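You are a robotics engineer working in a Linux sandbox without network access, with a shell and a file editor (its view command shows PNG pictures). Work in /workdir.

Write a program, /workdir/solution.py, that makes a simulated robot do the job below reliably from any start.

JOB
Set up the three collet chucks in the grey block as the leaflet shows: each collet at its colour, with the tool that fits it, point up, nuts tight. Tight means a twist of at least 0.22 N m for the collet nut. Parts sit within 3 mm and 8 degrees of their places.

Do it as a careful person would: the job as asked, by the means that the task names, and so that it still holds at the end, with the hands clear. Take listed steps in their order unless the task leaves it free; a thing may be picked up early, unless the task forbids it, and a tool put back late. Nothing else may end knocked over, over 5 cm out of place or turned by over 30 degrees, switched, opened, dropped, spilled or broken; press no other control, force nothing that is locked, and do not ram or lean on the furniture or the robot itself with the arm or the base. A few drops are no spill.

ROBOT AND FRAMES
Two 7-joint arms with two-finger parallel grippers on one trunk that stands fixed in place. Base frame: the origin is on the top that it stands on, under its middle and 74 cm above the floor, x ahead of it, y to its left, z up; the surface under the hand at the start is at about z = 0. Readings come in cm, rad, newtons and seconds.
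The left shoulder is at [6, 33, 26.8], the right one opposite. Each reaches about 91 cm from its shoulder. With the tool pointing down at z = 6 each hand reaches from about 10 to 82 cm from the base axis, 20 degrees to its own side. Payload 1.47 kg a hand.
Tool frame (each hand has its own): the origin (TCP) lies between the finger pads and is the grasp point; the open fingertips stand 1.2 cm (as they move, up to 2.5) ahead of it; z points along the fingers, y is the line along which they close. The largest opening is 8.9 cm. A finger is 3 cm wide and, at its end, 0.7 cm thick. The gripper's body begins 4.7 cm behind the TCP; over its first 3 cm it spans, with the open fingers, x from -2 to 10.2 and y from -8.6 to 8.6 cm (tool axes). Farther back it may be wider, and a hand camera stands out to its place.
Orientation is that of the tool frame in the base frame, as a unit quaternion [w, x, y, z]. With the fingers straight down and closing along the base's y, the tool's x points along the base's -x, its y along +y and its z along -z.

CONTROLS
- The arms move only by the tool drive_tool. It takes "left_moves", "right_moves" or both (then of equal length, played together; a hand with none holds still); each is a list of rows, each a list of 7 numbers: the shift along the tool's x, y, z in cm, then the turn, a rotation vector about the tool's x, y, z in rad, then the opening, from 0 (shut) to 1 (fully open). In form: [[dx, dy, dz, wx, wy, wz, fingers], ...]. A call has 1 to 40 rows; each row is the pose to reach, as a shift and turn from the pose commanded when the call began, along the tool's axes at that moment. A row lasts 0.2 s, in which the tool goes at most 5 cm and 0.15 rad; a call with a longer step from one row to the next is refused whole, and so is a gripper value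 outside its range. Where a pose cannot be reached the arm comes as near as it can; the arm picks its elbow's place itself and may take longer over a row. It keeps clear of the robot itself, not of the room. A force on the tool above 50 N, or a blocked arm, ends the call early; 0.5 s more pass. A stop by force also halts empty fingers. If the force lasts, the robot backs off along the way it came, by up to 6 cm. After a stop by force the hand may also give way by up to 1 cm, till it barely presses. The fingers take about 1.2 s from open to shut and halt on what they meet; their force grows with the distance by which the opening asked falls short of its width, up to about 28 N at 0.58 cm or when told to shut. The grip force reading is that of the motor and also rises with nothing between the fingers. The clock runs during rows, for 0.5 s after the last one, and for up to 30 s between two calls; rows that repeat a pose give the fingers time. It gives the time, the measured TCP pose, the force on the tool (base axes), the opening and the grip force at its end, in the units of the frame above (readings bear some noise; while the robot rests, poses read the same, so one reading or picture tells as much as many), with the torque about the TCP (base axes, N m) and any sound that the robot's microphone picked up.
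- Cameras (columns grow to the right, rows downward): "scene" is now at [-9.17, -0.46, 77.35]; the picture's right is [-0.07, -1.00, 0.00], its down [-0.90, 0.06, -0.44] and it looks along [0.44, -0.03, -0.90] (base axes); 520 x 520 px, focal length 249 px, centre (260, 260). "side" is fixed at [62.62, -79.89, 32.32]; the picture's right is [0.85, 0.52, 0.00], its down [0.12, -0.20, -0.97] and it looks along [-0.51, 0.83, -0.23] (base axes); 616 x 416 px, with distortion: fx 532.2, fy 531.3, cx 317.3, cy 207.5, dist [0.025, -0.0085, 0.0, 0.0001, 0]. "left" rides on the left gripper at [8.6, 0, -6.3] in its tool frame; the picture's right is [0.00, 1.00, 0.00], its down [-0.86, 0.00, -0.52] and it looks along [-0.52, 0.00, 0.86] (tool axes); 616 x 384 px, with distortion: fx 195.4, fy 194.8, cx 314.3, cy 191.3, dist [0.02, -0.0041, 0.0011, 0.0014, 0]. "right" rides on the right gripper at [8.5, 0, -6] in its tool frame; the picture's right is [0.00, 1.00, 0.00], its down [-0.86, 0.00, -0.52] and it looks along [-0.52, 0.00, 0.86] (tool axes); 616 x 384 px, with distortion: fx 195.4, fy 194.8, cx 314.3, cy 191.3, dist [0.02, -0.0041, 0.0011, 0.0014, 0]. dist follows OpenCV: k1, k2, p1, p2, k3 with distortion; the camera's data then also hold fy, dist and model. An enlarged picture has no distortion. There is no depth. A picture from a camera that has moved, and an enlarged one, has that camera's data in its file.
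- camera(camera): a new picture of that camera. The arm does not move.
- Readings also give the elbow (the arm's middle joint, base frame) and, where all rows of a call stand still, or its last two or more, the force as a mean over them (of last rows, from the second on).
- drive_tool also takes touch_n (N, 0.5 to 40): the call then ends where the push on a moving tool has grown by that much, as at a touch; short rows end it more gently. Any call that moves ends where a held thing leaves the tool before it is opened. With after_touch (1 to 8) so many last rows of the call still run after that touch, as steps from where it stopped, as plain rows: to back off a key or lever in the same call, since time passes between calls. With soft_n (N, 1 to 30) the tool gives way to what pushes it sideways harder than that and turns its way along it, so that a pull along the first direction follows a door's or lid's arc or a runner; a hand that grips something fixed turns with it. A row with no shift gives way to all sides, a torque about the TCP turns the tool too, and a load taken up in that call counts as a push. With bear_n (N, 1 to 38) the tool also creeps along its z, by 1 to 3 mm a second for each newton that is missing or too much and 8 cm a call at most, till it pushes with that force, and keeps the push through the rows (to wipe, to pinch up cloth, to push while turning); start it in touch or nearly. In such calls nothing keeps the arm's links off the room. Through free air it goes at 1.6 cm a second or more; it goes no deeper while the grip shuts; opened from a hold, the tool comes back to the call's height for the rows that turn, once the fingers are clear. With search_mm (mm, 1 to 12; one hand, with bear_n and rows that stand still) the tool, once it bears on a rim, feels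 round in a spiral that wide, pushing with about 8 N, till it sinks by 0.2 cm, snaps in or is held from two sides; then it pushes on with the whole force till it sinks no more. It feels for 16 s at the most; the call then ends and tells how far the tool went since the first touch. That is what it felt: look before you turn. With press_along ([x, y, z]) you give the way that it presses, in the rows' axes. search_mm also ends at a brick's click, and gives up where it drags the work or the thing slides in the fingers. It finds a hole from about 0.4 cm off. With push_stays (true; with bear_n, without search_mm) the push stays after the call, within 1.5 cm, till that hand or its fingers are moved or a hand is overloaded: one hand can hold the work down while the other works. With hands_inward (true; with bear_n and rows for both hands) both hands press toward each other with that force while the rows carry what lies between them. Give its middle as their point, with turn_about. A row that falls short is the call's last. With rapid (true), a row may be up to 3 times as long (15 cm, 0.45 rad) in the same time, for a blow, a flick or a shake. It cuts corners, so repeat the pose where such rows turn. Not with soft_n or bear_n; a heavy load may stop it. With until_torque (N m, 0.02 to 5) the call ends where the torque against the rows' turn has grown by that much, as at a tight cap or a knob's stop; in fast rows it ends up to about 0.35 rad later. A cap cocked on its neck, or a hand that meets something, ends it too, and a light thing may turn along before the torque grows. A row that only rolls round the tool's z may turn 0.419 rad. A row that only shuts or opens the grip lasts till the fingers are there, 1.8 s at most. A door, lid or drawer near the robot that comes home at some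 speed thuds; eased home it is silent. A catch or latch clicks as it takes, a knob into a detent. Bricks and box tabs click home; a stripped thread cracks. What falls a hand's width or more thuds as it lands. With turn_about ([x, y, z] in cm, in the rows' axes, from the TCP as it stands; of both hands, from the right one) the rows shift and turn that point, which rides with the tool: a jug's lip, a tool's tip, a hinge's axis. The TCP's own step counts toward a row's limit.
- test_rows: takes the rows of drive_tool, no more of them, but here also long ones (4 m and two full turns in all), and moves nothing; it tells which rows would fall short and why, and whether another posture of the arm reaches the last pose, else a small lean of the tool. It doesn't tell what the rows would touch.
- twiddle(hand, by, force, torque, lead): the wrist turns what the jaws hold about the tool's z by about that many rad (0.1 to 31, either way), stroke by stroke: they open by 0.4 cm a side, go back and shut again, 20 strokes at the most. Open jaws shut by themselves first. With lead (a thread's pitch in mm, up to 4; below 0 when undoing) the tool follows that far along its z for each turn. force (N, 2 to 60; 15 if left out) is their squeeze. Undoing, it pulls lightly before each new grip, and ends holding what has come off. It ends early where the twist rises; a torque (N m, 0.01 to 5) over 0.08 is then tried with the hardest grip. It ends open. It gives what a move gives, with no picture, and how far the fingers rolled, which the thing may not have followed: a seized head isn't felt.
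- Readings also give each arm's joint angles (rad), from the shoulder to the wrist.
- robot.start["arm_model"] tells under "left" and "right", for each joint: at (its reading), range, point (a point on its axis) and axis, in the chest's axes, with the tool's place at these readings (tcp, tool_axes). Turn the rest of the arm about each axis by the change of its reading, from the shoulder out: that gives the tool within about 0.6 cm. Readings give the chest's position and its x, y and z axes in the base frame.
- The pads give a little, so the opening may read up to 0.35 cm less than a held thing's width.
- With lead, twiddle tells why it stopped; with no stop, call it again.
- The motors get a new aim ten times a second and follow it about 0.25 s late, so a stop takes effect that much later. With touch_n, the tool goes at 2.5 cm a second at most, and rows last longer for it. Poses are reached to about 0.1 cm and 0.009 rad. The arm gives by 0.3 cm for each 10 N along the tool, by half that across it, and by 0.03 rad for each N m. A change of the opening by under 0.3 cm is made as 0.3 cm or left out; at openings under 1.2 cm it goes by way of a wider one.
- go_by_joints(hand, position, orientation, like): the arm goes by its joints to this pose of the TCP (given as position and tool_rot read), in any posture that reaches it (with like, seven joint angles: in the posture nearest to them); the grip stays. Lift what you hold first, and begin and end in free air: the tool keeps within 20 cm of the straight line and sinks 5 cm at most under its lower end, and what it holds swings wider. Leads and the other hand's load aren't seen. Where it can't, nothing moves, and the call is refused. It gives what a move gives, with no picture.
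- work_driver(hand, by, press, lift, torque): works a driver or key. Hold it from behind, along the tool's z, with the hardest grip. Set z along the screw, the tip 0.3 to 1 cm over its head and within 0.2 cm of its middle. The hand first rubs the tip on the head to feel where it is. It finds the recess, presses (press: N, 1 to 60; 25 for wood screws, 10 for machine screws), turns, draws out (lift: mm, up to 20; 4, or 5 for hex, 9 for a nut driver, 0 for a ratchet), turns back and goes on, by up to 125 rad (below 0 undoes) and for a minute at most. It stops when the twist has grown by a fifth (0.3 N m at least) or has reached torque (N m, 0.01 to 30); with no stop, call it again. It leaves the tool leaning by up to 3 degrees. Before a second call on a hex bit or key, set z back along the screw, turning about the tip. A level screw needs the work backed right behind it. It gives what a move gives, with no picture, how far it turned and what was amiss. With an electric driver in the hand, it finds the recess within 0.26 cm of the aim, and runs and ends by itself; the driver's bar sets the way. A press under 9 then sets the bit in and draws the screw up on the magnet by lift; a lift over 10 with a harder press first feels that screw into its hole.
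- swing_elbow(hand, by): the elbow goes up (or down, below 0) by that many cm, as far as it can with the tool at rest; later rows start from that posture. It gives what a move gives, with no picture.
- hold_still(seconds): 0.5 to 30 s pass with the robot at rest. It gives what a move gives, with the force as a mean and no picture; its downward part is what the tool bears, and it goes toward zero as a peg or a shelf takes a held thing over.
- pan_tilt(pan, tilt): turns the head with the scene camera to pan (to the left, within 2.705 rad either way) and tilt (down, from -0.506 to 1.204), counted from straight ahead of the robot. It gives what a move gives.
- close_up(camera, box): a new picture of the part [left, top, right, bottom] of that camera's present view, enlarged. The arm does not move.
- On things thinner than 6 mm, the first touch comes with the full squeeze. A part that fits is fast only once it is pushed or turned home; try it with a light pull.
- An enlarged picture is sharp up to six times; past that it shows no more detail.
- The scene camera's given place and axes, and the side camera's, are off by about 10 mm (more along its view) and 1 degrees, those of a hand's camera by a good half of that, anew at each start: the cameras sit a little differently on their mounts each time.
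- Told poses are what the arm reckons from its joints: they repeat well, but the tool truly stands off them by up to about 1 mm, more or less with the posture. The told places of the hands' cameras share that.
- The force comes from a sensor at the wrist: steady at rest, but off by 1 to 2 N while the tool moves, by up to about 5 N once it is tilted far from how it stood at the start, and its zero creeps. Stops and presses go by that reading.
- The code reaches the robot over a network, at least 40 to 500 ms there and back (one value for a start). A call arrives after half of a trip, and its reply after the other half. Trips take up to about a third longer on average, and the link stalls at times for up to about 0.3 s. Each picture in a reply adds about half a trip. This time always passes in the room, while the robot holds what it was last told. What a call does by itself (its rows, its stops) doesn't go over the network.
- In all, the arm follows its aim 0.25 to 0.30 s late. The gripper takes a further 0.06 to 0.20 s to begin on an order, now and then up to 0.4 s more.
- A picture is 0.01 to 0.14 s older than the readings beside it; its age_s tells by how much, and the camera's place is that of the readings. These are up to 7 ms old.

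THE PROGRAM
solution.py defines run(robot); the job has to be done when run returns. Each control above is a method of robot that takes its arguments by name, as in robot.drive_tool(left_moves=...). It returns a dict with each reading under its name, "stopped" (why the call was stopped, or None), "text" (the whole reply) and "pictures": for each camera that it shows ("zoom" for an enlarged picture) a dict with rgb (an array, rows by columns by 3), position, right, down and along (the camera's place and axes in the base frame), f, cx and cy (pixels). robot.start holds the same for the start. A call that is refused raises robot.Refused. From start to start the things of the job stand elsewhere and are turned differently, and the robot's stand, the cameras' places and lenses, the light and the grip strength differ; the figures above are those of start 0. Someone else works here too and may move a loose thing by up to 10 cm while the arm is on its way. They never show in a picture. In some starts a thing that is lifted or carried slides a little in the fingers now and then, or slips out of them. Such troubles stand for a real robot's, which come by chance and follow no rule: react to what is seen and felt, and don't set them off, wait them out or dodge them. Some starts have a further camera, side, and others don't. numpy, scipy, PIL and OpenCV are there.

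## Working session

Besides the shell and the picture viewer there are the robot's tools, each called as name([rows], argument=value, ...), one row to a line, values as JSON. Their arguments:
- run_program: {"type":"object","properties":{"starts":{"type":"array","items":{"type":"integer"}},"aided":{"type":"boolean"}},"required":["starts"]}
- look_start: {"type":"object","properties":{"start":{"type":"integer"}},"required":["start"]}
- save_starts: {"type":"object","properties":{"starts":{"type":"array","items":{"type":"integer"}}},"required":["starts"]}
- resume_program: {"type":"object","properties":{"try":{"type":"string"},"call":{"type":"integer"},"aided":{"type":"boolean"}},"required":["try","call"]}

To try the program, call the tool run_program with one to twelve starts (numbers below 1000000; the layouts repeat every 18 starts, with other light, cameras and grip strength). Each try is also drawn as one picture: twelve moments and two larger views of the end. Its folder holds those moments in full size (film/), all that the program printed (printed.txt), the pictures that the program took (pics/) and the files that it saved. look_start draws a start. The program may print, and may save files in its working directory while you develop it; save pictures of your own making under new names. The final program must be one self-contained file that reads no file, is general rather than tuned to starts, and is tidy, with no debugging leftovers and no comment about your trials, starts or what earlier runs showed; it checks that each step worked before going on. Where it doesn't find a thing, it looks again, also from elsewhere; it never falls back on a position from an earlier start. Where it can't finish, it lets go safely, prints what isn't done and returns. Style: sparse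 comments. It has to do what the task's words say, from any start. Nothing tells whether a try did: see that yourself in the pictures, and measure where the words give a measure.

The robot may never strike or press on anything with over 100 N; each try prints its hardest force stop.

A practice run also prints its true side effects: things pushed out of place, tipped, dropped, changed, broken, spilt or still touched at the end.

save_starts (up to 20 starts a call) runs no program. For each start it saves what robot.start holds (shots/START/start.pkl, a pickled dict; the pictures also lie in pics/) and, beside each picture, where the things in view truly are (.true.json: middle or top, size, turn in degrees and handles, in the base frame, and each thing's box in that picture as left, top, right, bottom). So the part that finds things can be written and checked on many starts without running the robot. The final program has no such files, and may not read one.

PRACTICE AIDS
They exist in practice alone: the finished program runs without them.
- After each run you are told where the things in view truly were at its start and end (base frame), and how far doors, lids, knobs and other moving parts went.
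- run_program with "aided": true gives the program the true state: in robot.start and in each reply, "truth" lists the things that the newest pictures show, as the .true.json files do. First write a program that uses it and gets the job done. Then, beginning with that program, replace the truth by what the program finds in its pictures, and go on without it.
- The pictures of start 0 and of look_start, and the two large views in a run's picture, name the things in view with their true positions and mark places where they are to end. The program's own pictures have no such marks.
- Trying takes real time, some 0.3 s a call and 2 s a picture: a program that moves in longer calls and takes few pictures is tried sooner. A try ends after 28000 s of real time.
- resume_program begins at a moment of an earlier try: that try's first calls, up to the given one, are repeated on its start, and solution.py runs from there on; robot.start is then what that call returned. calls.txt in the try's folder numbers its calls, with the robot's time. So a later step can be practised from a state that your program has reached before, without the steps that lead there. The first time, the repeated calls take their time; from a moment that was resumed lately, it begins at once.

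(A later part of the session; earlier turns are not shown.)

```bash
cd /workdir && cat src/e_shapes.py src/f_fit.py
```

```text
# ---------------------------------------------------------------- what the things look like

def circle(z, radius, y=0.0):
    angles = np.linspace(0, 2 * np.pi, 48, endpoint=False)
    return np.stack([radius * np.cos(angles), y + radius * np.sin(angles), z + 0 * angles], 1)


def lathe(material, *profile):
    return material, np.vstack([circle(z, radius) for z, radius in profile]), None


def disc(material, z, radius, side=1, y=0.0):
    return material, circle(z, radius, y), side * Z


def box(material, xs, ys, zs, normal=None):
    return material, np.array(list(itertools.product(xs, ys, zs)), float), normal


class Shape:
    """Convex pieces (material, corners, normal if flat) stacked along z, with the foot at the origin.

    key is the material to search for. bulk lists (pose, half sizes) of the solids that fill the shape."""

    def __init__(self, name, key, pieces, bulk=None, count=1):
        self.name, self.key, self.pieces, self.count = name, key, pieces, count
        self.corners = np.vstack([piece[1] for piece in pieces])
        low, high = self.corners.min(0), self.corners.max(0)
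        self.middle, self.length, self.radius = (low + high) / 2, high[2], high[:2].max()
        self.span = norm(self.corners - self.middle, axis=1).max()
        self.levels = np.array([piece[1][:, 2].mean() for piece in pieces]).round(3)
        self.keyed = np.vstack([corners for material, corners, _ in pieces if material == key])
        self.anchor, self.round = self.keyed.mean(0), bulk is None
        self.bulk = bulk or [(pose((0, 0, (a + b) / 2)), (radius, (b - a) / 2)) for a, b, radius in
                             {(c[:, 2].min(), c[:, 2].max(), norm(c[:, :2], axis=1).max().round(2))
                              for _, c, normal in pieces if normal is None and len(c) > 8}]

    def outlines(self, lens, seen):
        """Material, pixels and corners of each piece's outline, back to front; seen is the pose before the lens."""
        eye = inverse(seen)[:3, 3]
        for k in np.argsort(-np.abs(self.levels - eye[2]), kind="stable"):
            material, corners, normal = self.pieces[k]
            if normal is None or normal @ unit(eye - corners[0]) > 0.05:
                points = apply(seen, corners)
                if points[:, 2].max() > 1:
                    uv = np.clip(lens.pixels(points), -2e4, 2e4)
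                    hull = cv2.convexHull(uv.astype(np.float32), returnPoints=False)[:, 0]
                    yield material, uv[hull], corners[hull]

    def paint(self, image, lens, T, value=None):
        for material, uv, _ in self.outlines(lens, inverse(lens.T) @ T):
            fill(image, uv, material if value is None else value)
        return image

    def above(self, level):
        """The pieces, cut off below that level."""
        return [(material, np.column_stack([corners[:, :2], np.maximum(corners[:, 2], level)]), normal)
                for material, corners, normal in self.pieces if corners[:, 2].max() > level + 0.1]

    def balls(self, T):
        """Rows of x, y, z, radius that cover a round shape at pose T."""
        return np.array([(*apply(T @ part, z * Z), radius + 0.2) for part, (radius, half) in self.bulk
                         for z in np.linspace(-half, half, 2 * int(np.ceil(half / radius)) + 1)[1::2]])

    def cut(self, level):
        """What shows of a round shape that is sunk up to that level."""
        return Shape(self.name, self.key, self.above(level)) if level > 0 else self

    def settled(self, T, floor=0.0):
        return shifted(T, Z * (floor - apply(T, self.corners)[:, 2].min()))


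BLOCK_TOP, SOCKETS = 5.36, (7.5, 0, -7.5)
CARRIER_PITCH, RACK_PITCH = 6.8, 4.8


def block_shape():
    pieces = [box(SLATE, (-3.82, 3.82), (-13.9, 13.9), (0, 0.4)), box(SLATE, (-3.82, 3.82), (-11.78, 11.78), (0, BLOCK_TOP))]
    for colour, y in zip((RED, BLUE, YELLOW), SOCKETS):
        label = (y - 2.23, y + 2.23)
        pieces += [box(colour, (-3.61, -2.645), label, [BLOCK_TOP], Z), box(colour, [-3.82], label, (3.65, 4.95), -X)]
        pieces += [box(BRIGHT, (-0.67, 0.67), (y + side * 1.77, y + side * 2.72), [BLOCK_TOP + 0.82], Z) for side in (-1, 1)]
    return Shape("grey block", BLUE, pieces, [(pose((0, 0, 0.3)), (3.82, 13.9, 0.3)), (pose((0, 0, 2.7)), (3.82, 11.8, 2.7)),
                                              (pose((0, 0, 5.6)), (0.7, 10.3, 0.6))])


def chuck_shape():
    wing = np.linspace(-1, 1, 21) * np.arccos(0.805 / 2.3)
    flange = [(DARK, np.array([(side * 2.3 * np.cos(a), 2.3 * np.sin(a), z) for a in wing for z in (4.8, 6.7)]), None)
              for side in (-1, 1)] + [box(DARK, (-0.9, 0.9), (-1.63, 1.63), (4.8, 6.7))]
    return Shape("chuck", DARK, [lathe(STEEL, (0, 0.89), (4.8, 1.59)), *flange, lathe(STEEL, (6.7, 1.53), (8.3, 1.53)),
                                 lathe(STEEL, (8.3, 1.39), (9.45, 1.36), (9.6, 1.26))], count=3)


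def collet_shape(name, colour, bore):
    return Shape(name, colour, [lathe(STEEL, (0, 0.87), (0.7, 1), (2.45, 1)), lathe(colour, (2.45, 1), (3.27, 1)),
                                lathe(STEEL, (3.27, 0.98), (3.4, 0.88)), disc(colour, 3.4, 0.86),
                                disc(STEEL, 3.4, bore + 0.17), disc(HOLE, 3.4, bore + 0.06)])


def tool_shape(name, material, radius, tip):
    return Shape(name, material, [lathe(material, (0, radius), (8.4, radius), (8.8, tip))])


def wooden_shape(name, half, pitch, hole):
    x, y, z = half
    return Shape(name, WOOD, [box(WOOD, (-x, x), (-y, y), (0.25, 2 * z))]
                 + [disc(HOLE, 2 * z, hole, y=k * pitch) for k in (-1, 0, 1) if hole], [(pose((0, 0, z)), half)])


def fingers_shape(width):
    tip, pad = tip_reach(width) - 0.228, 0.497 * width
    layers = (1.383, 0, 0.22, 3.48, -0.105), (1.638, 0.22, 0.687, 3.5, 0), (0.836, 0.687, 1.38, 3.5, 0.89)
    return Shape("fingers", DARK, [box(DARK, (-x, x), (side * (pad + inner), side * (pad + outer)), (tip - back, tip - front))
                                   for side in (-1, 1) for x, inner, outer, back, front in layers], bulk=[None])


BLOCK, CHUCK = block_shape(), chuck_shape()
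CARRIER = wooden_shape("chuck carrier", (2.9, 10, 2.7), CARRIER_PITCH, 1.62)
RACK = wooden_shape("drill block", (2, 7, 1.5), RACK_PITCH, 0)
LEAFLET = Shape("leaflet", PAPER, [(PAPER, np.array([(x, y, z) for x, z in ((-9.65, 0), (4.3, 26.4)) for y in (-21, 21)]), None)],
                [(pose((-0.9, 0, 12.3), rot(Y * 0.486)), (2, 21, 15)), (pose((4, 0, 8)), (6, 21, 8))])
NUT = Shape("nut", DARK, [lathe(DARK, (0, 1.88), (1.8, 1.87), (2.05, 1.74)), disc(HOLE, 2.05, 0.74), disc(HOLE, 0, 1.4, -1)],
            count=3)
COLLETS = [collet_shape("red collet", RED, 0.42), collet_shape("blue collet", BLUE, 0.52),
           collet_shape("yellow collet", YELLOW, 0.62)]
TOOLS = [tool_shape("gold drill", GOLD, 0.4, 0.05), tool_shape("silver reamer", STEEL, 0.5, 0.38),
         tool_shape("black tap", DARK, 0.6, 0.35)]


# ---------------------------------------------------------------- fitting shapes to pictures

def lookup(image, uv):
    uv = np.clip(np.round(uv), 0, np.array(image.shape[1::-1]) - 1).astype(int)
    return image[uv[..., 1], uv[..., 0]]


def nudge(p):
    return pose(p[:3], rot(p[3:6]))


class Edges:
    """Points on a shape's outlines, and where the picture shows an edge within reach (cm) of each."""

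    def __init__(self, view, shape, seen, reach, behind=None, hidden=None):
        self.view = view
        scale = view.f / max(3.0, apply(seen, shape.middle)[2])
        self.points, self.normals, inner, outer = self.sample(view, shape, seen, behind)
        at = view.pixels(apply(seen, self.points))
        keep = view.inside(at, 4) & (inner != outer)
        if hidden is not None:
            keep &= ~lookup(hidden, at)
        self.points, self.normals, at, inner, outer = (a[keep] for a in (self.points, self.normals, at, inner, outer))
        self.expected, self.scale, self.inner, self.outer = len(at), scale, inner, outer
        self.found, self.weights = at, np.zeros(len(at))
        if len(at):
            self.search(at, inner, outer, max(2.0, reach * scale))

    @staticmethod
    def sample(view, shape, seen, behind):
        drawn = list(shape.outlines(view, seen))
        order = np.zeros(view.size[::-1], np.uint8)
        for k, (_, uv, _) in enumerate(drawn):
            fill(order, uv, k + 1)
        materials = np.array([TABLE] + [piece[0] for piece in drawn])
        parts = []
        for k, (material, uv, corners) in enumerate(drawn):
            sides = np.roll(uv, -1, 0) - uv
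            lengths = np.maximum(norm(sides, axis=1), 1e-6)
            ends = np.cumsum(lengths)
            along = np.arange(1.5, ends[-1], max(3, ends[-1] / 300))
            side = np.searchsorted(ends, along)
            share = 1 - (ends[side] - along) / lengths[side]
            points = corners[side] + share[:, None] * (np.roll(corners, -1, 0) - corners)[side]
            normals = unit(sides[side, ::-1] * (1, -1))
            at = view.pixels(apply(seen, points))
            beyond = lookup(order, at + 2 * normals)
            outer = materials[beyond]
            if behind is not None:
                outer = np.where(beyond == 0, lookup(behind, at + 2 * normals), outer)
            keep = (lookup(order, at - 1.5 * normals) == k + 1) & (beyond <= k)
            parts.append((points[keep], normals[keep], np.full(keep.sum(), material), outer[keep]))
        return (np.concatenate(column) for column in zip(*parts))

    def search(self, at, inner, outer, reach):
        offsets = np.arange(-reach - 4, reach + 4.01, 0.5)
        along = self.normals[:, ::-1] * (1, -1)
        profile = 0
        for aside in (-1.2, 0, 1.2):
            uv = (at[:, None] + offsets[:, None] * self.normals[:, None] + aside * along[:, None]).astype(np.float32)
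            profile = profile + cv2.remap(self.view.tones, uv[..., 0], uv[..., 1], cv2.INTER_LINEAR,
                                          borderMode=cv2.BORDER_REPLICATE) / 3
        contrast = SHADES[inner] - SHADES[outer]
        coloured = np.isin(inner, COLOURED) | np.isin(outer, COLOURED)
        contrast = unit(contrast - 0.8 * coloured[:, None] * contrast.mean(1, keepdims=True))
        drop = -2 * gaussian_filter1d(np.einsum("ntc,nc->nt", profile, contrast), 2, axis=1, order=1)
        vague = (inner == STEEL) & (outer != DARK) & ~coloured | (outer == UNKNOWN)
        drop = np.where(vague[:, None], np.abs(drop), drop)
        peaks = (drop >= np.roll(drop, 1, 1)) & (drop > np.roll(drop, -1, 1)) & (np.abs(offsets) <= reach)
        merit = np.where(peaks, np.minimum(drop, 0.12 + 0.3 * drop), 0) * np.exp(-0.7 * (offsets / reach) ** 2)
        best, rows = np.clip(merit.argmax(1), 1, len(offsets) - 2), np.arange(len(at))
        a, b, c = (drop[rows, best + k] for k in (-1, 0, 1))
        off = offsets[best] + 0.25 * np.clip((a - c) / np.minimum(a - 2 * b + c, -1e-6), -2, 2)
        self.found = at + off[:, None] * self.normals
        self.weights = np.where(merit.max(1) > 0.012, np.clip(b / 0.06, 0, 1), 0)

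    def misses(self, seen):
        return ((self.view.pixels(apply(seen, self.points)) - self.found) * self.normals).sum(1)

    def support(self, seen):
        """The share of the outline that lies on edges of the picture."""
        on = np.abs(self.misses(seen)) < 0.8 + 0.03 * self.scale
        return (on * np.minimum(1, 2 * self.weights)).sum() / max(self.expected, 20)


def adjust(all_edges, place, spread, p, tolerances):
    """The parameters p (expected within spread of zero) for which place(p, view) puts the outlines on their edges."""
    def misses(q):
        return np.concatenate([edges.misses(place(q, edges.view)) for edges in all_edges])

    spread = np.asarray(spread, float)
    sure = np.concatenate([edges.weights * min(1, 40 / (edges.expected + 1)) for edges in all_edges])
    for tolerance in tolerances:
        r = misses(p)
        J = np.transpose([(misses(p + 1e-3 * spread * axis) - r) / 1e-3 if s else 0 * r
                          for s, axis in zip(spread, np.eye(len(p)))])
        relative, step = p / np.maximum(spread, 1e-9), 0 * p
        for _ in range(4):
            weighted = J.T * sure / (1 + ((r + J @ step) / tolerance) ** 2) / 0.5 ** 2
            step = -np.linalg.solve(weighted @ J + np.eye(len(p)), weighted @ r + relative)
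        p = p + step * spread
    return p


def fit(views, shape, place, spread, reach, masks=lambda view: ()):
    """Fits the parameters of place(p, view), the shape's pose before each camera. Gives them and the edges."""
    p = np.zeros(len(spread))
    for near in (reach, 0.7 * reach, 0.45 * reach, 0.25 * reach + 0.03, 0.1 * reach + 0.05, 0.08):
        all_edges = [Edges(view, shape, place(p, view), near, *masks(view)) for view in views]
        tolerance = max(0.6, 0.3 * near * all_edges[0].scale)
        p = adjust(all_edges, place, spread, p, (2 * tolerance, tolerance))
    return p, all_edges


def fit_pose(view, shape, starts, frame, spread, reach, masks, enough=2.0):
    """The best fit from any of the starts, and its support.

    spread tells how far the shape may shift along and turn about the frame's axes, and spin about its own."""
    best = 0.0, starts[0]
    for start in starts:
        def moved(p):
            return frame @ nudge(p) @ inverse(frame) @ start @ pose(turn=rot(Z * p[6]))

        p, (edges,) = fit([view], shape, lambda p, _: inverse(view.T) @ moved(p), spread, reach, lambda _: masks)
        support = edges.support(inverse(view.T) @ moved(p))
        if support > best[0] + 0.02:
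            best = support, moved(p)
        if support > enough:
            break
    return best[::-1]


def mount_from_fingers(views, mount):
    """The camera's true pose in the tool frame, from pictures of its own fingers, and how well they bear it out."""
    def outline(view, mount, reach):
        view.T = view.tool @ mount
        return Edges(view, fingers_shape(view.width), inverse(mount), reach, None, view.linkage())

    aside = np.arange(-1.35, 1.4, 0.15)
    shifts, score = np.array(list(itertools.product(aside, aside, np.arange(-3.25, 3.3, 0.25)))), 0
    for view in views:
        edges = outline(view, mount, 0)
        light = cv2.GaussianBlur(np.minimum(view.tones.mean(2), 0.9), (0, 0), 0.05 * edges.scale)
        uv = view.pixels(apply(inverse(mount), edges.points[::4]) - shifts[:, None])
        out = 0.1 * edges.scale * edges.normals[::4]
        score = score + ((lookup(light, uv + out) - lookup(light, uv - out)) * view.inside(uv)).mean(1)
    mount, p = mount @ pose(shifts[score.argmax()]), np.zeros(6)
    for reach in (0.2, 0.14, 0.1, 0.07, 0.06):
        all_edges = [outline(view, mount @ nudge(p), reach) for view in views]
        tolerance = max(0.5, 0.3 * reach * all_edges[0].scale)
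        p = adjust(all_edges, lambda p, _: inverse(mount @ nudge(p)), [1] * 3 + [0.012] * 3, p, (2 * tolerance, tolerance))
    return mount @ nudge(p), np.mean([edges.support(inverse(mount @ nudge(p))) for edges in all_edges])


class Evidence:
    """What each pixel tells for each material, beyond what the known things (the backdrop) account for."""

    def __init__(self, view, backdrop):
        self.view, self.open = view, (backdrop == TABLE).astype(np.float32)
        self.gains = view.likeness - np.take_along_axis(view.likeness, backdrop[None], 0)
        self.gains = np.where(backdrop == TABLE, self.gains, np.maximum(self.gains, 0))
        self.gains[TABLE] = (view.likeness[TABLE] - 1) * self.open
        self.seen = (backdrop != UNKNOWN).astype(np.float32)

    def spots(self, shape, count, least):
        """Pixels that show most of the shape's key material."""
        size = 0.6 if shape is BLOCK else np.clip(np.ptp(shape.keyed, axis=0)[:2].min() / 3, 0.3, 4)
        height = min(shape.anchor[2], 2.5 if shape.round else 20)
        view, found = self.view, []
        blur = np.clip(size * view.scale(view.at_height(view.size / 2, height)), 1.5, 40)
        small = cv2.resize(np.maximum(self.gains[shape.key], 0), None, fx=1.5 / blur, fy=1.5 / blur, interpolation=cv2.INTER_AREA)
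        small = cv2.GaussianBlur(small, (0, 0), 1.5)
        for _ in range(count):
            v, u = np.unravel_index(small.argmax(), small.shape)
            if small[v, u] < least:
                break
            found.append((np.array([u, v]) + 0.5) * blur / 1.5 - 0.5)
            cv2.circle(small, (int(u), int(v)), 5, 0, -1)
        return found

    def match(self, shape, poses, reach):
        """The best of the poses, each shifted level by up to reach: its gain (cm2), its share of a full match, itself."""
        view, middle = self.view, np.mean([apply(T, shape.middle) for T in poses], 0)
        eye, scale = view.T[:3, 3], 28 / shape.span
        spread = max(norm(apply(T, shape.middle) - middle) for T in poses)
        half, slide = int(36 + spread * scale), int(np.ceil(reach * scale))
        aimed = pose(eye, rot(swing(view.T[:3, 2], unit(middle - eye))) @ view.T[:3, :3])
        lens = Lens(aimed, scale * norm(middle - eye), (half, half), (2 * half + 1,) * 2)
        side = 2 * (half + slide) + 1
        fine = (np.stack(np.meshgrid(*[np.arange(2 * side)] * 2, indexing="xy"), -1) - side + 0.5) / 2 / lens.f
        uv = view.project(apply(aimed, 10 * np.dstack([fine, np.ones(fine.shape[:2])]))).astype(np.float32)

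        def warped(image):
            return cv2.resize(cv2.remap(image, uv, None, cv2.INTER_LINEAR), (side, side), interpolation=cv2.INTER_AREA)

        gains = {m: warped(self.gains[m]) for m in {TABLE} | {piece[0] for piece in shape.pieces}}
        worth = {TABLE: 0.5, STEEL: 0.6, HOLE: 0.7, **dict.fromkeys((RED, BLUE, YELLOW), 2.0)}
        best = None
        for T in poses:
            stencil = shape.paint(np.zeros(lens.size, np.uint8), lens, T)
            masks = {m: stencil == m for m in gains}
            masks[TABLE] = masks[TABLE] & (cv2.dilate(stencil, np.ones((9, 9))) > 0)
            score = sum(worth.get(m, 1) * cv2.matchTemplate(gains[m], mask.astype(np.float32), cv2.TM_CCORR)
                        for m, mask in masks.items() if mask.any())
            if best is None or score.max() > best[0]:
                best = score.max(), np.unravel_index(score.argmax(), score.shape), T, masks
        gain, (v, u), T, masks = best
        window = np.s_[v:v + 2 * half + 1, u:u + 2 * half + 1]
        due = sum(worth.get(m, 1) * (0.4 if m == STEEL else 1) * mask for m, mask in masks.items() if m != TABLE)
        shown = (due * warped(self.open)[window]).sum() / due.sum()
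        centre = apply(T, shape.middle)
        moved = lens.at_height(lens.project(centre) + (u - slide, v - slide), centre[2])
        seen, bare = ((due * warped(image)[window]).sum() / due.sum() for image in (self.seen, self.gains[TABLE] + self.open))
        return Match(shape, shifted(T, moved - centre), gain / scale ** 2, gain / due.sum() / max(shown, 0.5),
                     seen, bare, -gains[TABLE][window][masks[TABLE]].mean())


Match = namedtuple("Match", "shape T gain share seen bare clutter")
```

```bash
cd /workdir && cat src/c_hand.py
```

```text
# ---------------------------------------------------------------- planning an arm's moves

EMPTY = np.zeros((0, 4))
Stance = namedtuple("Stance", "T q width load")  # load: balls that cover what is held, in the tool frame
Plan = namedtuple("Plan", "cost route way q")  # way: the poses that lead to the route (None: by joints); q: the posture there


class Route:
    """Tool poses to follow with the fingers that wide, the cost of choosing them, and whatever the caller wants back."""

    def __init__(self, cost, poses, width=OPENING, tag=None):
        self.cost, self.poses, self.width, self.tag = cost, poses, width, tag

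    def dearer(self, by):
        return Route(self.cost + by, self.poses, self.width, self.tag)

    def steps(self, n=4):
        out = [self.poses[0]]
        for A, B in zip(self.poses, self.poses[1:]):
            shift, spin = B[:3, 3] - A[:3, 3], rotvec(A[:3, :3].T @ B[:3, :3])
            out += [pose(A[:3, 3] + shift * k / n, A[:3, :3] @ rot(spin * k / n)) for k in range(1, n + 1)]
        return np.array(out)


def place_balls(T, balls):
    return np.einsum("...ij,kj->...ki", T[..., :3, :3], balls[:, :3]) + T[..., None, :3, 3]


def lowest_point(T, width, load=EMPTY):
    balls = np.vstack([gripper_balls(width), load])
    return (place_balls(T, balls)[..., 2] - balls[:, 3]).min(-1)


def hand_gap(T, solids, width, load=EMPTY):
    """Room to spare round a hand at poses T; the bulky parts ask for more than the fingertips."""
    balls = gripper_balls(width)
    balls[:, 3] += np.where(balls[:, 3] < 0.6, 0, np.where(balls[:, 3] < 1.5, 0.2, 0.5))
    balls = np.vstack([balls, load])
    centres = place_balls(T, balls)
    return np.minimum(clearance(centres, balls[:, 3], solids), (centres[..., 2] - balls[:, 3]).min(-1))


class Planner:
    """Finds ways from a stance to routes. solids are avoided on the way there, near along the route itself."""

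    def __init__(self, hand, stance, solids, near):
        self.chain, self.stance, self.solids, self.near = hand.chain, stance, solids, near
        self.robot_parts = POLE + hand.other.body()

    def gap(self, T):
        return hand_gap(T, self.solids, self.stance.width, self.stance.load)

    def self_gap(self, T, width):
        balls = gripper_balls(width)
        return clearance(place_balls(T, balls), balls[:, 3], self.chain.column + self.robot_parts)

    def arm_gap(self, q, solids):
        """Room to spare round the arm's links."""
        chain = self.chain
        centres, radii = chain.balls(q), chain.radii
        room = clearance(centres[:, 1:], radii[1:], solids + self.robot_parts)
        room = np.minimum(room, (centres[..., 2] - radii).min(1))
        own = clearance(centres[:, 5:], radii[5:], chain.column)
        balls = gripper_balls(OPENING)[-5:]
        hand = np.concatenate([place_balls(chain.tools(q), balls), centres[:, 7:]], 1)
        gaps = norm(hand[:, :, None] - centres[:, None, :3], axis=-1) - radii[:3]
        fold = (gaps - np.concatenate([balls[:, 3], radii[7:]])[:, None]).min((1, 2))
        return np.minimum(np.minimum(room, own), fold + 2) - 1.5

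    def follow(self, q, paths):
        """The postures that the arm takes along paths (n, steps, 4, 4), and which paths it keeps to."""
        postures, kept = [], np.ones(len(q), bool)
        least = min(0.06, self.chain.margin(self.stance.q) - 0.02)
        for k in range(paths.shape[1]):
            after, miss = self.chain.solve(q, paths[:, k], 3)
            kept &= (miss < 0.4) & (np.abs(after - q).max(1) < 0.7) & (self.chain.margin(after) > least)
            q = after
            postures.append(q)
        return np.stack(postures, 1), kept

    def posture_cost(self, Q):
        """Cost of postures (n, steps, 7) along routes; infinite where the arm has no room."""
        gap = self.arm_gap(Q.reshape(-1, 7), self.near).reshape(Q.shape[:2]).min(1)
        elbow = self.chain.balls(Q[:, -1])[:, 3, 2]
        return (np.where(gap > 0, 0.2 * np.maximum(0, 4 - gap), np.inf) + 0.02 * np.maximum(0, 50 - elbow)
                + 4 * np.maximum(0, 0.5 - self.chain.margin(Q).min(1))
                + 2 * np.maximum(0, 0.5 - np.abs(Q[..., 5]).min(1)) + 4 * (Q[:, -1, 5] < 0))

    def arc(self, B, long_way, rise, steep):
        """Round the arm's base to B, higher by rise; a steep arc goes straight up first and straight down last."""
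        A, base = self.stance.T, self.chain.base
        a, b = A[:3, 3] - base, B[:3, 3] - base
        spin = wrap(bearing(B[:3, 1]) - bearing(A[:3, 1]))
        spin -= long_way * 2 * np.pi * np.sign(spin)
        tilt = rotvec(A[:3, :3].T @ rot(-spin * Z) @ B[:3, :3])
        t = np.linspace(0, 1, 33)[1:, None]
        s = ramp(t, 1 / 8, 7 / 8) if steep else t
        azimuth = bearing(a) + s * (bearing(b) - bearing(a))
        radius = np.hypot(*a[:2]) * (1 - s) + np.hypot(*b[:2]) * s
        radius += np.maximum(0, 27 - radius) * np.sin(np.pi * s) * min(1, norm(a - b) / 25)
        level = a[2] + s * (b[2] - a[2])
        level += np.maximum(0, min(a[2], b[2]) + rise - level) * np.minimum(1, (8 if steep else 3) * np.minimum(t, 1 - t))
        path = np.tile(np.eye(4), (len(s), 1, 1))
        path[:, :3, :3] = rot(s * spin * Z) @ A[:3, :3] @ rot(s * tilt)
        path[:, :3, 3] = base + np.hstack([radius * np.cos(azimuth), radius * np.sin(azimuth), level])
        return path

    def roomy(self, path):
        """Tells whether the hand has room all along a path; near a tight end, less will do."""
        path = np.concatenate([[self.stance.T], path])
        away = norm(path - path[[0, -1], None], axis=(2, 3))
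        return all((gap > np.minimum(least, (gap[[0, -1], None] - 0.15 + 0.1 * away).min(0))).all()
                   for gap, least in ((self.gap(path), 1.2), (self.self_gap(path, self.stance.width), 2.0)))

    def straight_plans(self, routes):
        """Ways to the routes that keep the arm's posture."""
        start, tried = self.stance, []
        for route, long_way in itertools.product(routes, (0, 1)):
            for rise, steep in (0, 0), (3, 0), (3, 1), (7, 0), (7, 1), (12, 0), (12, 1), (20, 1), (30, 1):
                path = self.arc(route.poses[0], long_way, rise, steep)
                if self.roomy(path):
                    tried.append((route, path, 0.01 * rise))
                    break
        if not tried:
            return []
        paths = np.array([np.concatenate([path, route.steps()]) for route, path, _ in tried])
        Q, kept = self.follow(np.tile(start.q, (len(tried), 1)), paths)
        plans, least = [], min(0, self.arm_gap(start.q[None], self.solids)[0] - 0.3)
        for k in np.flatnonzero(kept):
            route, path, cost = tried[k]
            transit = Q[k, :len(path)]
            if self.arm_gap(transit, self.solids).min() > least:
                cost += route.cost + self.posture_cost(Q[k, None, len(path):])[0] + 0.1 * np.abs(np.diff(transit, axis=0)).sum()
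                plans.append(Plan(cost, route, path, transit[-1]))
        return plans

    def joint_plans(self, routes):
        """Postures from which the routes can be followed."""
        start = self.stance.q
        seeds = [np.vstack([start, self.chain.seeds(route.poses[-1])]) for route in routes]
        which = np.repeat(np.arange(len(routes)), len(seeds[0]))
        paths = np.array([route.steps()[::-1] for route in routes])[which]
        q, miss = self.chain.solve(np.vstack(seeds), paths[:, 0], 30)
        good = np.flatnonzero((miss < 0.1) & (self.chain.margin(q) > 0.06))
        if not len(good):
            return []
        Q, kept = self.follow(q[good], paths[good])
        cost = self.posture_cost(Q[:, ::-1]) + 0.1 * np.abs(Q[:, -1] - start).sum(1) + np.where(kept, 0.3, np.inf)
        plans = []
        for k, route in enumerate(routes):
            mine, taken = np.flatnonzero(which[good] == k), []
            for j in mine[np.argsort(cost[mine])]:
                if len(taken) < 2 and all(norm(Q[j, -1] - other) > 0.6 for other in taken):
                    taken.append(Q[j, -1])
                    plans.append(Plan(route.cost + cost[j], route, None, Q[j, -1]))
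        return plans

    def joint_way(self, goal):
        """Postures that lead to the goal posture through free air."""
        def gap(q):
            T = self.chain.tools(q)
            return np.min([self.gap(T) - 1.5, self.self_gap(T, self.stance.width) - 2.2, self.arm_gap(q, self.solids)], 0)

        def free(a, b):
            way = np.linspace(a, b, 3 + int(np.abs(b - a).max() / 0.07))
            leeway = [min(0, g) - 0.3 + 4 * np.abs(way - end).max(1) for g, end in zip(end_gaps, ends)]
            return (gap(way) > np.minimum(0.5, np.minimum(*leeway))).all()

        start = self.stance.q
        ends = np.array([start, goal])
        end_gaps = gap(ends)
        if free(start, goal):
            return [goal]
        for rise in (6, 14, 24):
            a, b = self.chain.solve(ends, np.array([shifted(T, Z * rise) for T in self.chain.tools(ends)]), 15)[0]
            if free(a, b) and free(start, a) and free(b, goal):
                return [a, b, goal]
        rng = np.random.default_rng(0)
        for spread in (0.3, 0.6, 1.0, 1.4):
            vias = start + rng.uniform(0.2, 0.8, (80, 1)) * (goal - start) + rng.normal(0, spread, (80, 7))
            vias = vias[self.chain.margin(vias) > 0.15]
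            vias = vias[gap(vias) > 2] if len(vias) else vias
            for via in sorted(vias, key=lambda v: norm(v - start) + norm(v - goal))[:15]:
                if free(start, via) and free(via, goal):
                    return [via, goal]
        return None

    def screen(self, routes):
        """The routes on which the hand itself has room, the cheapest first."""
        kept = []
        for width in {route.width for route in routes}:
            alike = [route for route in routes if route.width == width]
            steps = np.array([route.steps(2) for route in alike])
            room, own = hand_gap(steps, self.near, width).min(1), self.self_gap(steps, width).min(1)
            kept += [route.dearer(1.5 * max(0, 0.8 - r) + 1.5 * max(0, 3.2 - o))
                     for route, r, o in zip(alike, room, own) if r > 0.08 and o > 1.6]
        return sorted(kept, key=lambda route: route.cost)

    def plans(self, routes, sequel=None, batch=16, effort=200):
        """Plans for the routes, the cheapest first. sequel(plan) is the cost of what has to follow a plan."""
        routes, fresh, rated = self.screen(routes)[:10 * batch], [], []
        for spent in range(effort):
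            fresh.sort(key=lambda plan: plan.cost)
            rated.sort(key=lambda plan: plan.cost)
            hopes = [routes[0].cost + 1.5 if routes else np.inf, fresh[0].cost if fresh else np.inf,
                     rated[0].cost - 0.3 - 0.1 * spent if rated else np.inf]
            if min(hopes) == np.inf:
                return
            if hopes[2] == min(hopes):
                yield rated.pop(0)
            elif hopes[1] == min(hopes):
                plan = fresh.pop(0)
                rated.append(plan._replace(cost=plan.cost + (sequel(plan) if sequel else 0)))
            else:
                first, routes = routes[:batch], routes[batch:]
                loaded = len(self.stance.load)
                fresh += self.straight_plans(first) if loaded else self.straight_plans(first[:6]) + self.joint_plans(first)


def paced(start, path, step=3.5, turn=0.13):
    """Rows of an even pace along a path, starting gently and ending at rest."""
    fine = [T for A, B in zip([start] + list(path), path) for T in between(A, B, step / 4, turn / 4)]
    rows, last = [], start
    for T, following in zip(fine, fine[1:]):
        off = inverse(last) @ following
        ease = min(1.0, 0.4 + 0.3 * len(rows))
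        if norm(off[:3, 3]) > ease * step or norm(rotvec(off[:3, :3])) > ease * turn:
            rows.append(T)
            last = T
    return rows + [path[-1]] * 3


# ---------------------------------------------------------------- moving a hand

class Lost(Trouble):
    """A part has left the fingers."""

    def __init__(self, thing):
        super().__init__(f"the {thing.shape.name} slipped out of the fingers")
        self.thing = thing


class Hand:
    """One arm. aim is its commanded pose; held is the thing in its fingers, at pose grip in the tool frame."""

    def __init__(self, robot, name, readings):
        start = robot.start
        self.robot, self.name, self.readings = robot, name, readings
        self.chain = Chain(start["arm_model"][name], pose(start["chest position"], np.transpose(start["chest axes"])))
        self.other, self.held, self.grip, self.grasp = None, None, None, 0.0
        self.aim, self.opening = self.T, min(1.0, self.width / OPENING)
        self.camera = Camera(self)

    @property
    def T(self):
        w, x, y, z = self.readings[self.name + "_tool_rot"]
        return pose(self.readings[self.name + "_position"], Rotation.from_quat([x, y, z, w]).as_matrix())

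    q = property(lambda self: np.array(self.readings[self.name + "_joint angles"], float))
    width = property(lambda self: self.readings[self.name + "_width"])
    load = property(lambda self: self.held.shape.balls(self.grip) if self.held else EMPTY)
    stance = property(lambda self: Stance(self.aim, self.q, self.width, self.load))

    def call(self, control, /, **arguments):
        reply = getattr(self.robot, control)(**arguments)
        self.readings.update(reply)
        if self.held:
            self.held.T = self.T @ self.grip
            if "left the tool" in (reply["stopped"] or ""):
                self.aim = self.T
                self.readings.update(self.robot.drive_tool(**{self.name + "_moves": self.rows([self.aim] * 4)}))
            if self.width < 0.5 * self.grasp:
                self.aim = self.T
                raise Lost(self.disown())
        return reply

    def hold(self, thing, grip):
        self.held, self.grip, self.grasp = thing, grip, self.width
        thing.T, thing.holder = self.T @ grip, self

    def disown(self):
        thing, self.held = self.held, None
        thing.holder = None
        return thing

    def rows(self, poses):
        back = inverse(self.aim)
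        return [[*map(float, D[:3, 3]), *map(float, rotvec(D[:3, :3])), float(self.opening)]
                for D in (back @ T for T in poses)]

    def drive(self, poses, **options):
        """Plays the poses as rows. Tells whether the hand got to the last one."""
        while poses:
            count = next((k for k, T in enumerate(poses[:40])
                          if k and norm(rotvec(self.aim[:3, :3].T @ T[:3, :3])) > 2.4), 40)
            part, poses = poses[:count], poses[count:]
            reply = self.call("drive_tool", **{self.name + "_moves": self.rows(part)}, **options)
            off = inverse(part[-1]) @ self.T
            arrived = not reply["stopped"] and norm(off[:3, 3]) < 0.6 and norm(rotvec(off[:3, :3])) < 0.05
            exact = arrived and norm(off[:3, 3]) < 0.15 and "bear_n" not in options
            self.aim = part[-1] @ pose(0.2 * off[:3, 3], rot(0.2 * rotvec(off[:3, :3]))) if exact else self.T
            if reply["stopped"] and not options and "left the tool" not in reply["stopped"]:
                raise Trouble(f"the {self.name} hand was stopped on its way")
            if not arrived:
                return False
        return True

    def feel(self, *goals, step=0.45, touch=4.0):
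        """Goes from goal to goal until the hand touches something. Tells whether it got all the way."""
        poses = [T for A, B in zip((self.aim,) + goals, goals) for T in between(A, B, step, 0.05)]
        return self.drive(poses + [goals[-1]] * 2, touch_n=touch)

    def set_gap(self, width):
        self.opening = float(np.clip(width / OPENING, 0, 1))
        self.drive([self.aim] * 3)

    def rest(self, seconds=0.5):
        self.call("hold_still", seconds=seconds)

    def test(self, poses):
        keep = np.unique(np.linspace(0, len(poses) - 1, min(len(poses), 20)).round().astype(int))
        return self.robot.test_rows(**{self.name + "_moves": self.rows([poses[k] for k in keep])})["text"]

    def in_reach(self, poses):
        return not poses or "every row is in reach" in self.test(poses)

    def arm(self, links=8):
        centres = self.chain.balls(self.q[None])[0]
        return self.chain.column + [Solid.ball(c, r + 1) for c, r in zip(centres[:links], self.chain.radii)]

    def body(self):
        """This arm and hand as solids for the other one to keep clear of."""
        balls = gripper_balls(self.width)
        balls = np.vstack([balls[balls[:, 3] > 1.1], [0, 0, 0, max(3.0, self.width / 2 + 1.5)]])
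        return self.arm(None) + [Solid.ball(apply(self.T, ball[:3]), ball[3] + 1) for ball in balls]

    def go_by_joints(self, way, goal):
        postures = [q for a, b in zip([self.q] + way, way) for q in np.linspace(a, b, 2 + int(np.abs(b - a)[:6].max() / 1.1))[1:]]
        for q, target in zip(postures, list(self.chain.tools(np.array(postures)))[:-1] + [goal]):
            x, y, z, w = Rotation.from_matrix(target[:3, :3]).as_quat()
            try:
                reply = self.call("go_by_joints", hand=self.name, position=target[:3, 3].tolist(),
                                  orientation=[float(v) for v in (w, x, y, z)], like=q.tolist())
            except self.robot.Refused:
                return False
            if reply["stopped"] or norm(self.T[:3, 3] - target[:3, 3]) > 0.5:
                self.aim = self.T
                raise Trouble(f"the {self.name} arm was stopped on its way")
            self.aim = target
        self.rest()
        return True

    def carry_out(self, plan, planner):
        """Tells whether the hand has come to the start of the plan's route and can follow it."""
        first, *rest = plan.route.poses
        if plan.way is not None:
            return self.in_reach([*plan.way, *rest]) and self.drive(paced(self.aim, plan.way))
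        if rest and "no clear posture" in self.test(rest[-1:]):
            return False
        way = planner.joint_way(plan.q)
        return bool(way) and self.go_by_joints(way, first) and self.in_reach(rest)

    def go(self, routes, solids, near=None, sequel=None):
        """Moves to the first pose of the best route that can be followed. Gives that route, or None."""
        for _ in range(5):
            origin = self.stance
            planner = Planner(self, origin, solids, near or solids)
            for plan in itertools.islice(planner.plans(routes, sequel), 40):
                if self.carry_out(plan, planner):
                    return plan.route
                if plan.way is None:
                    routes = [route for route in routes if route.poses is not plan.route.poses]
                if np.abs(self.q - origin.q).max() > 0.02:
                    break
            else:
                break
        return None
```

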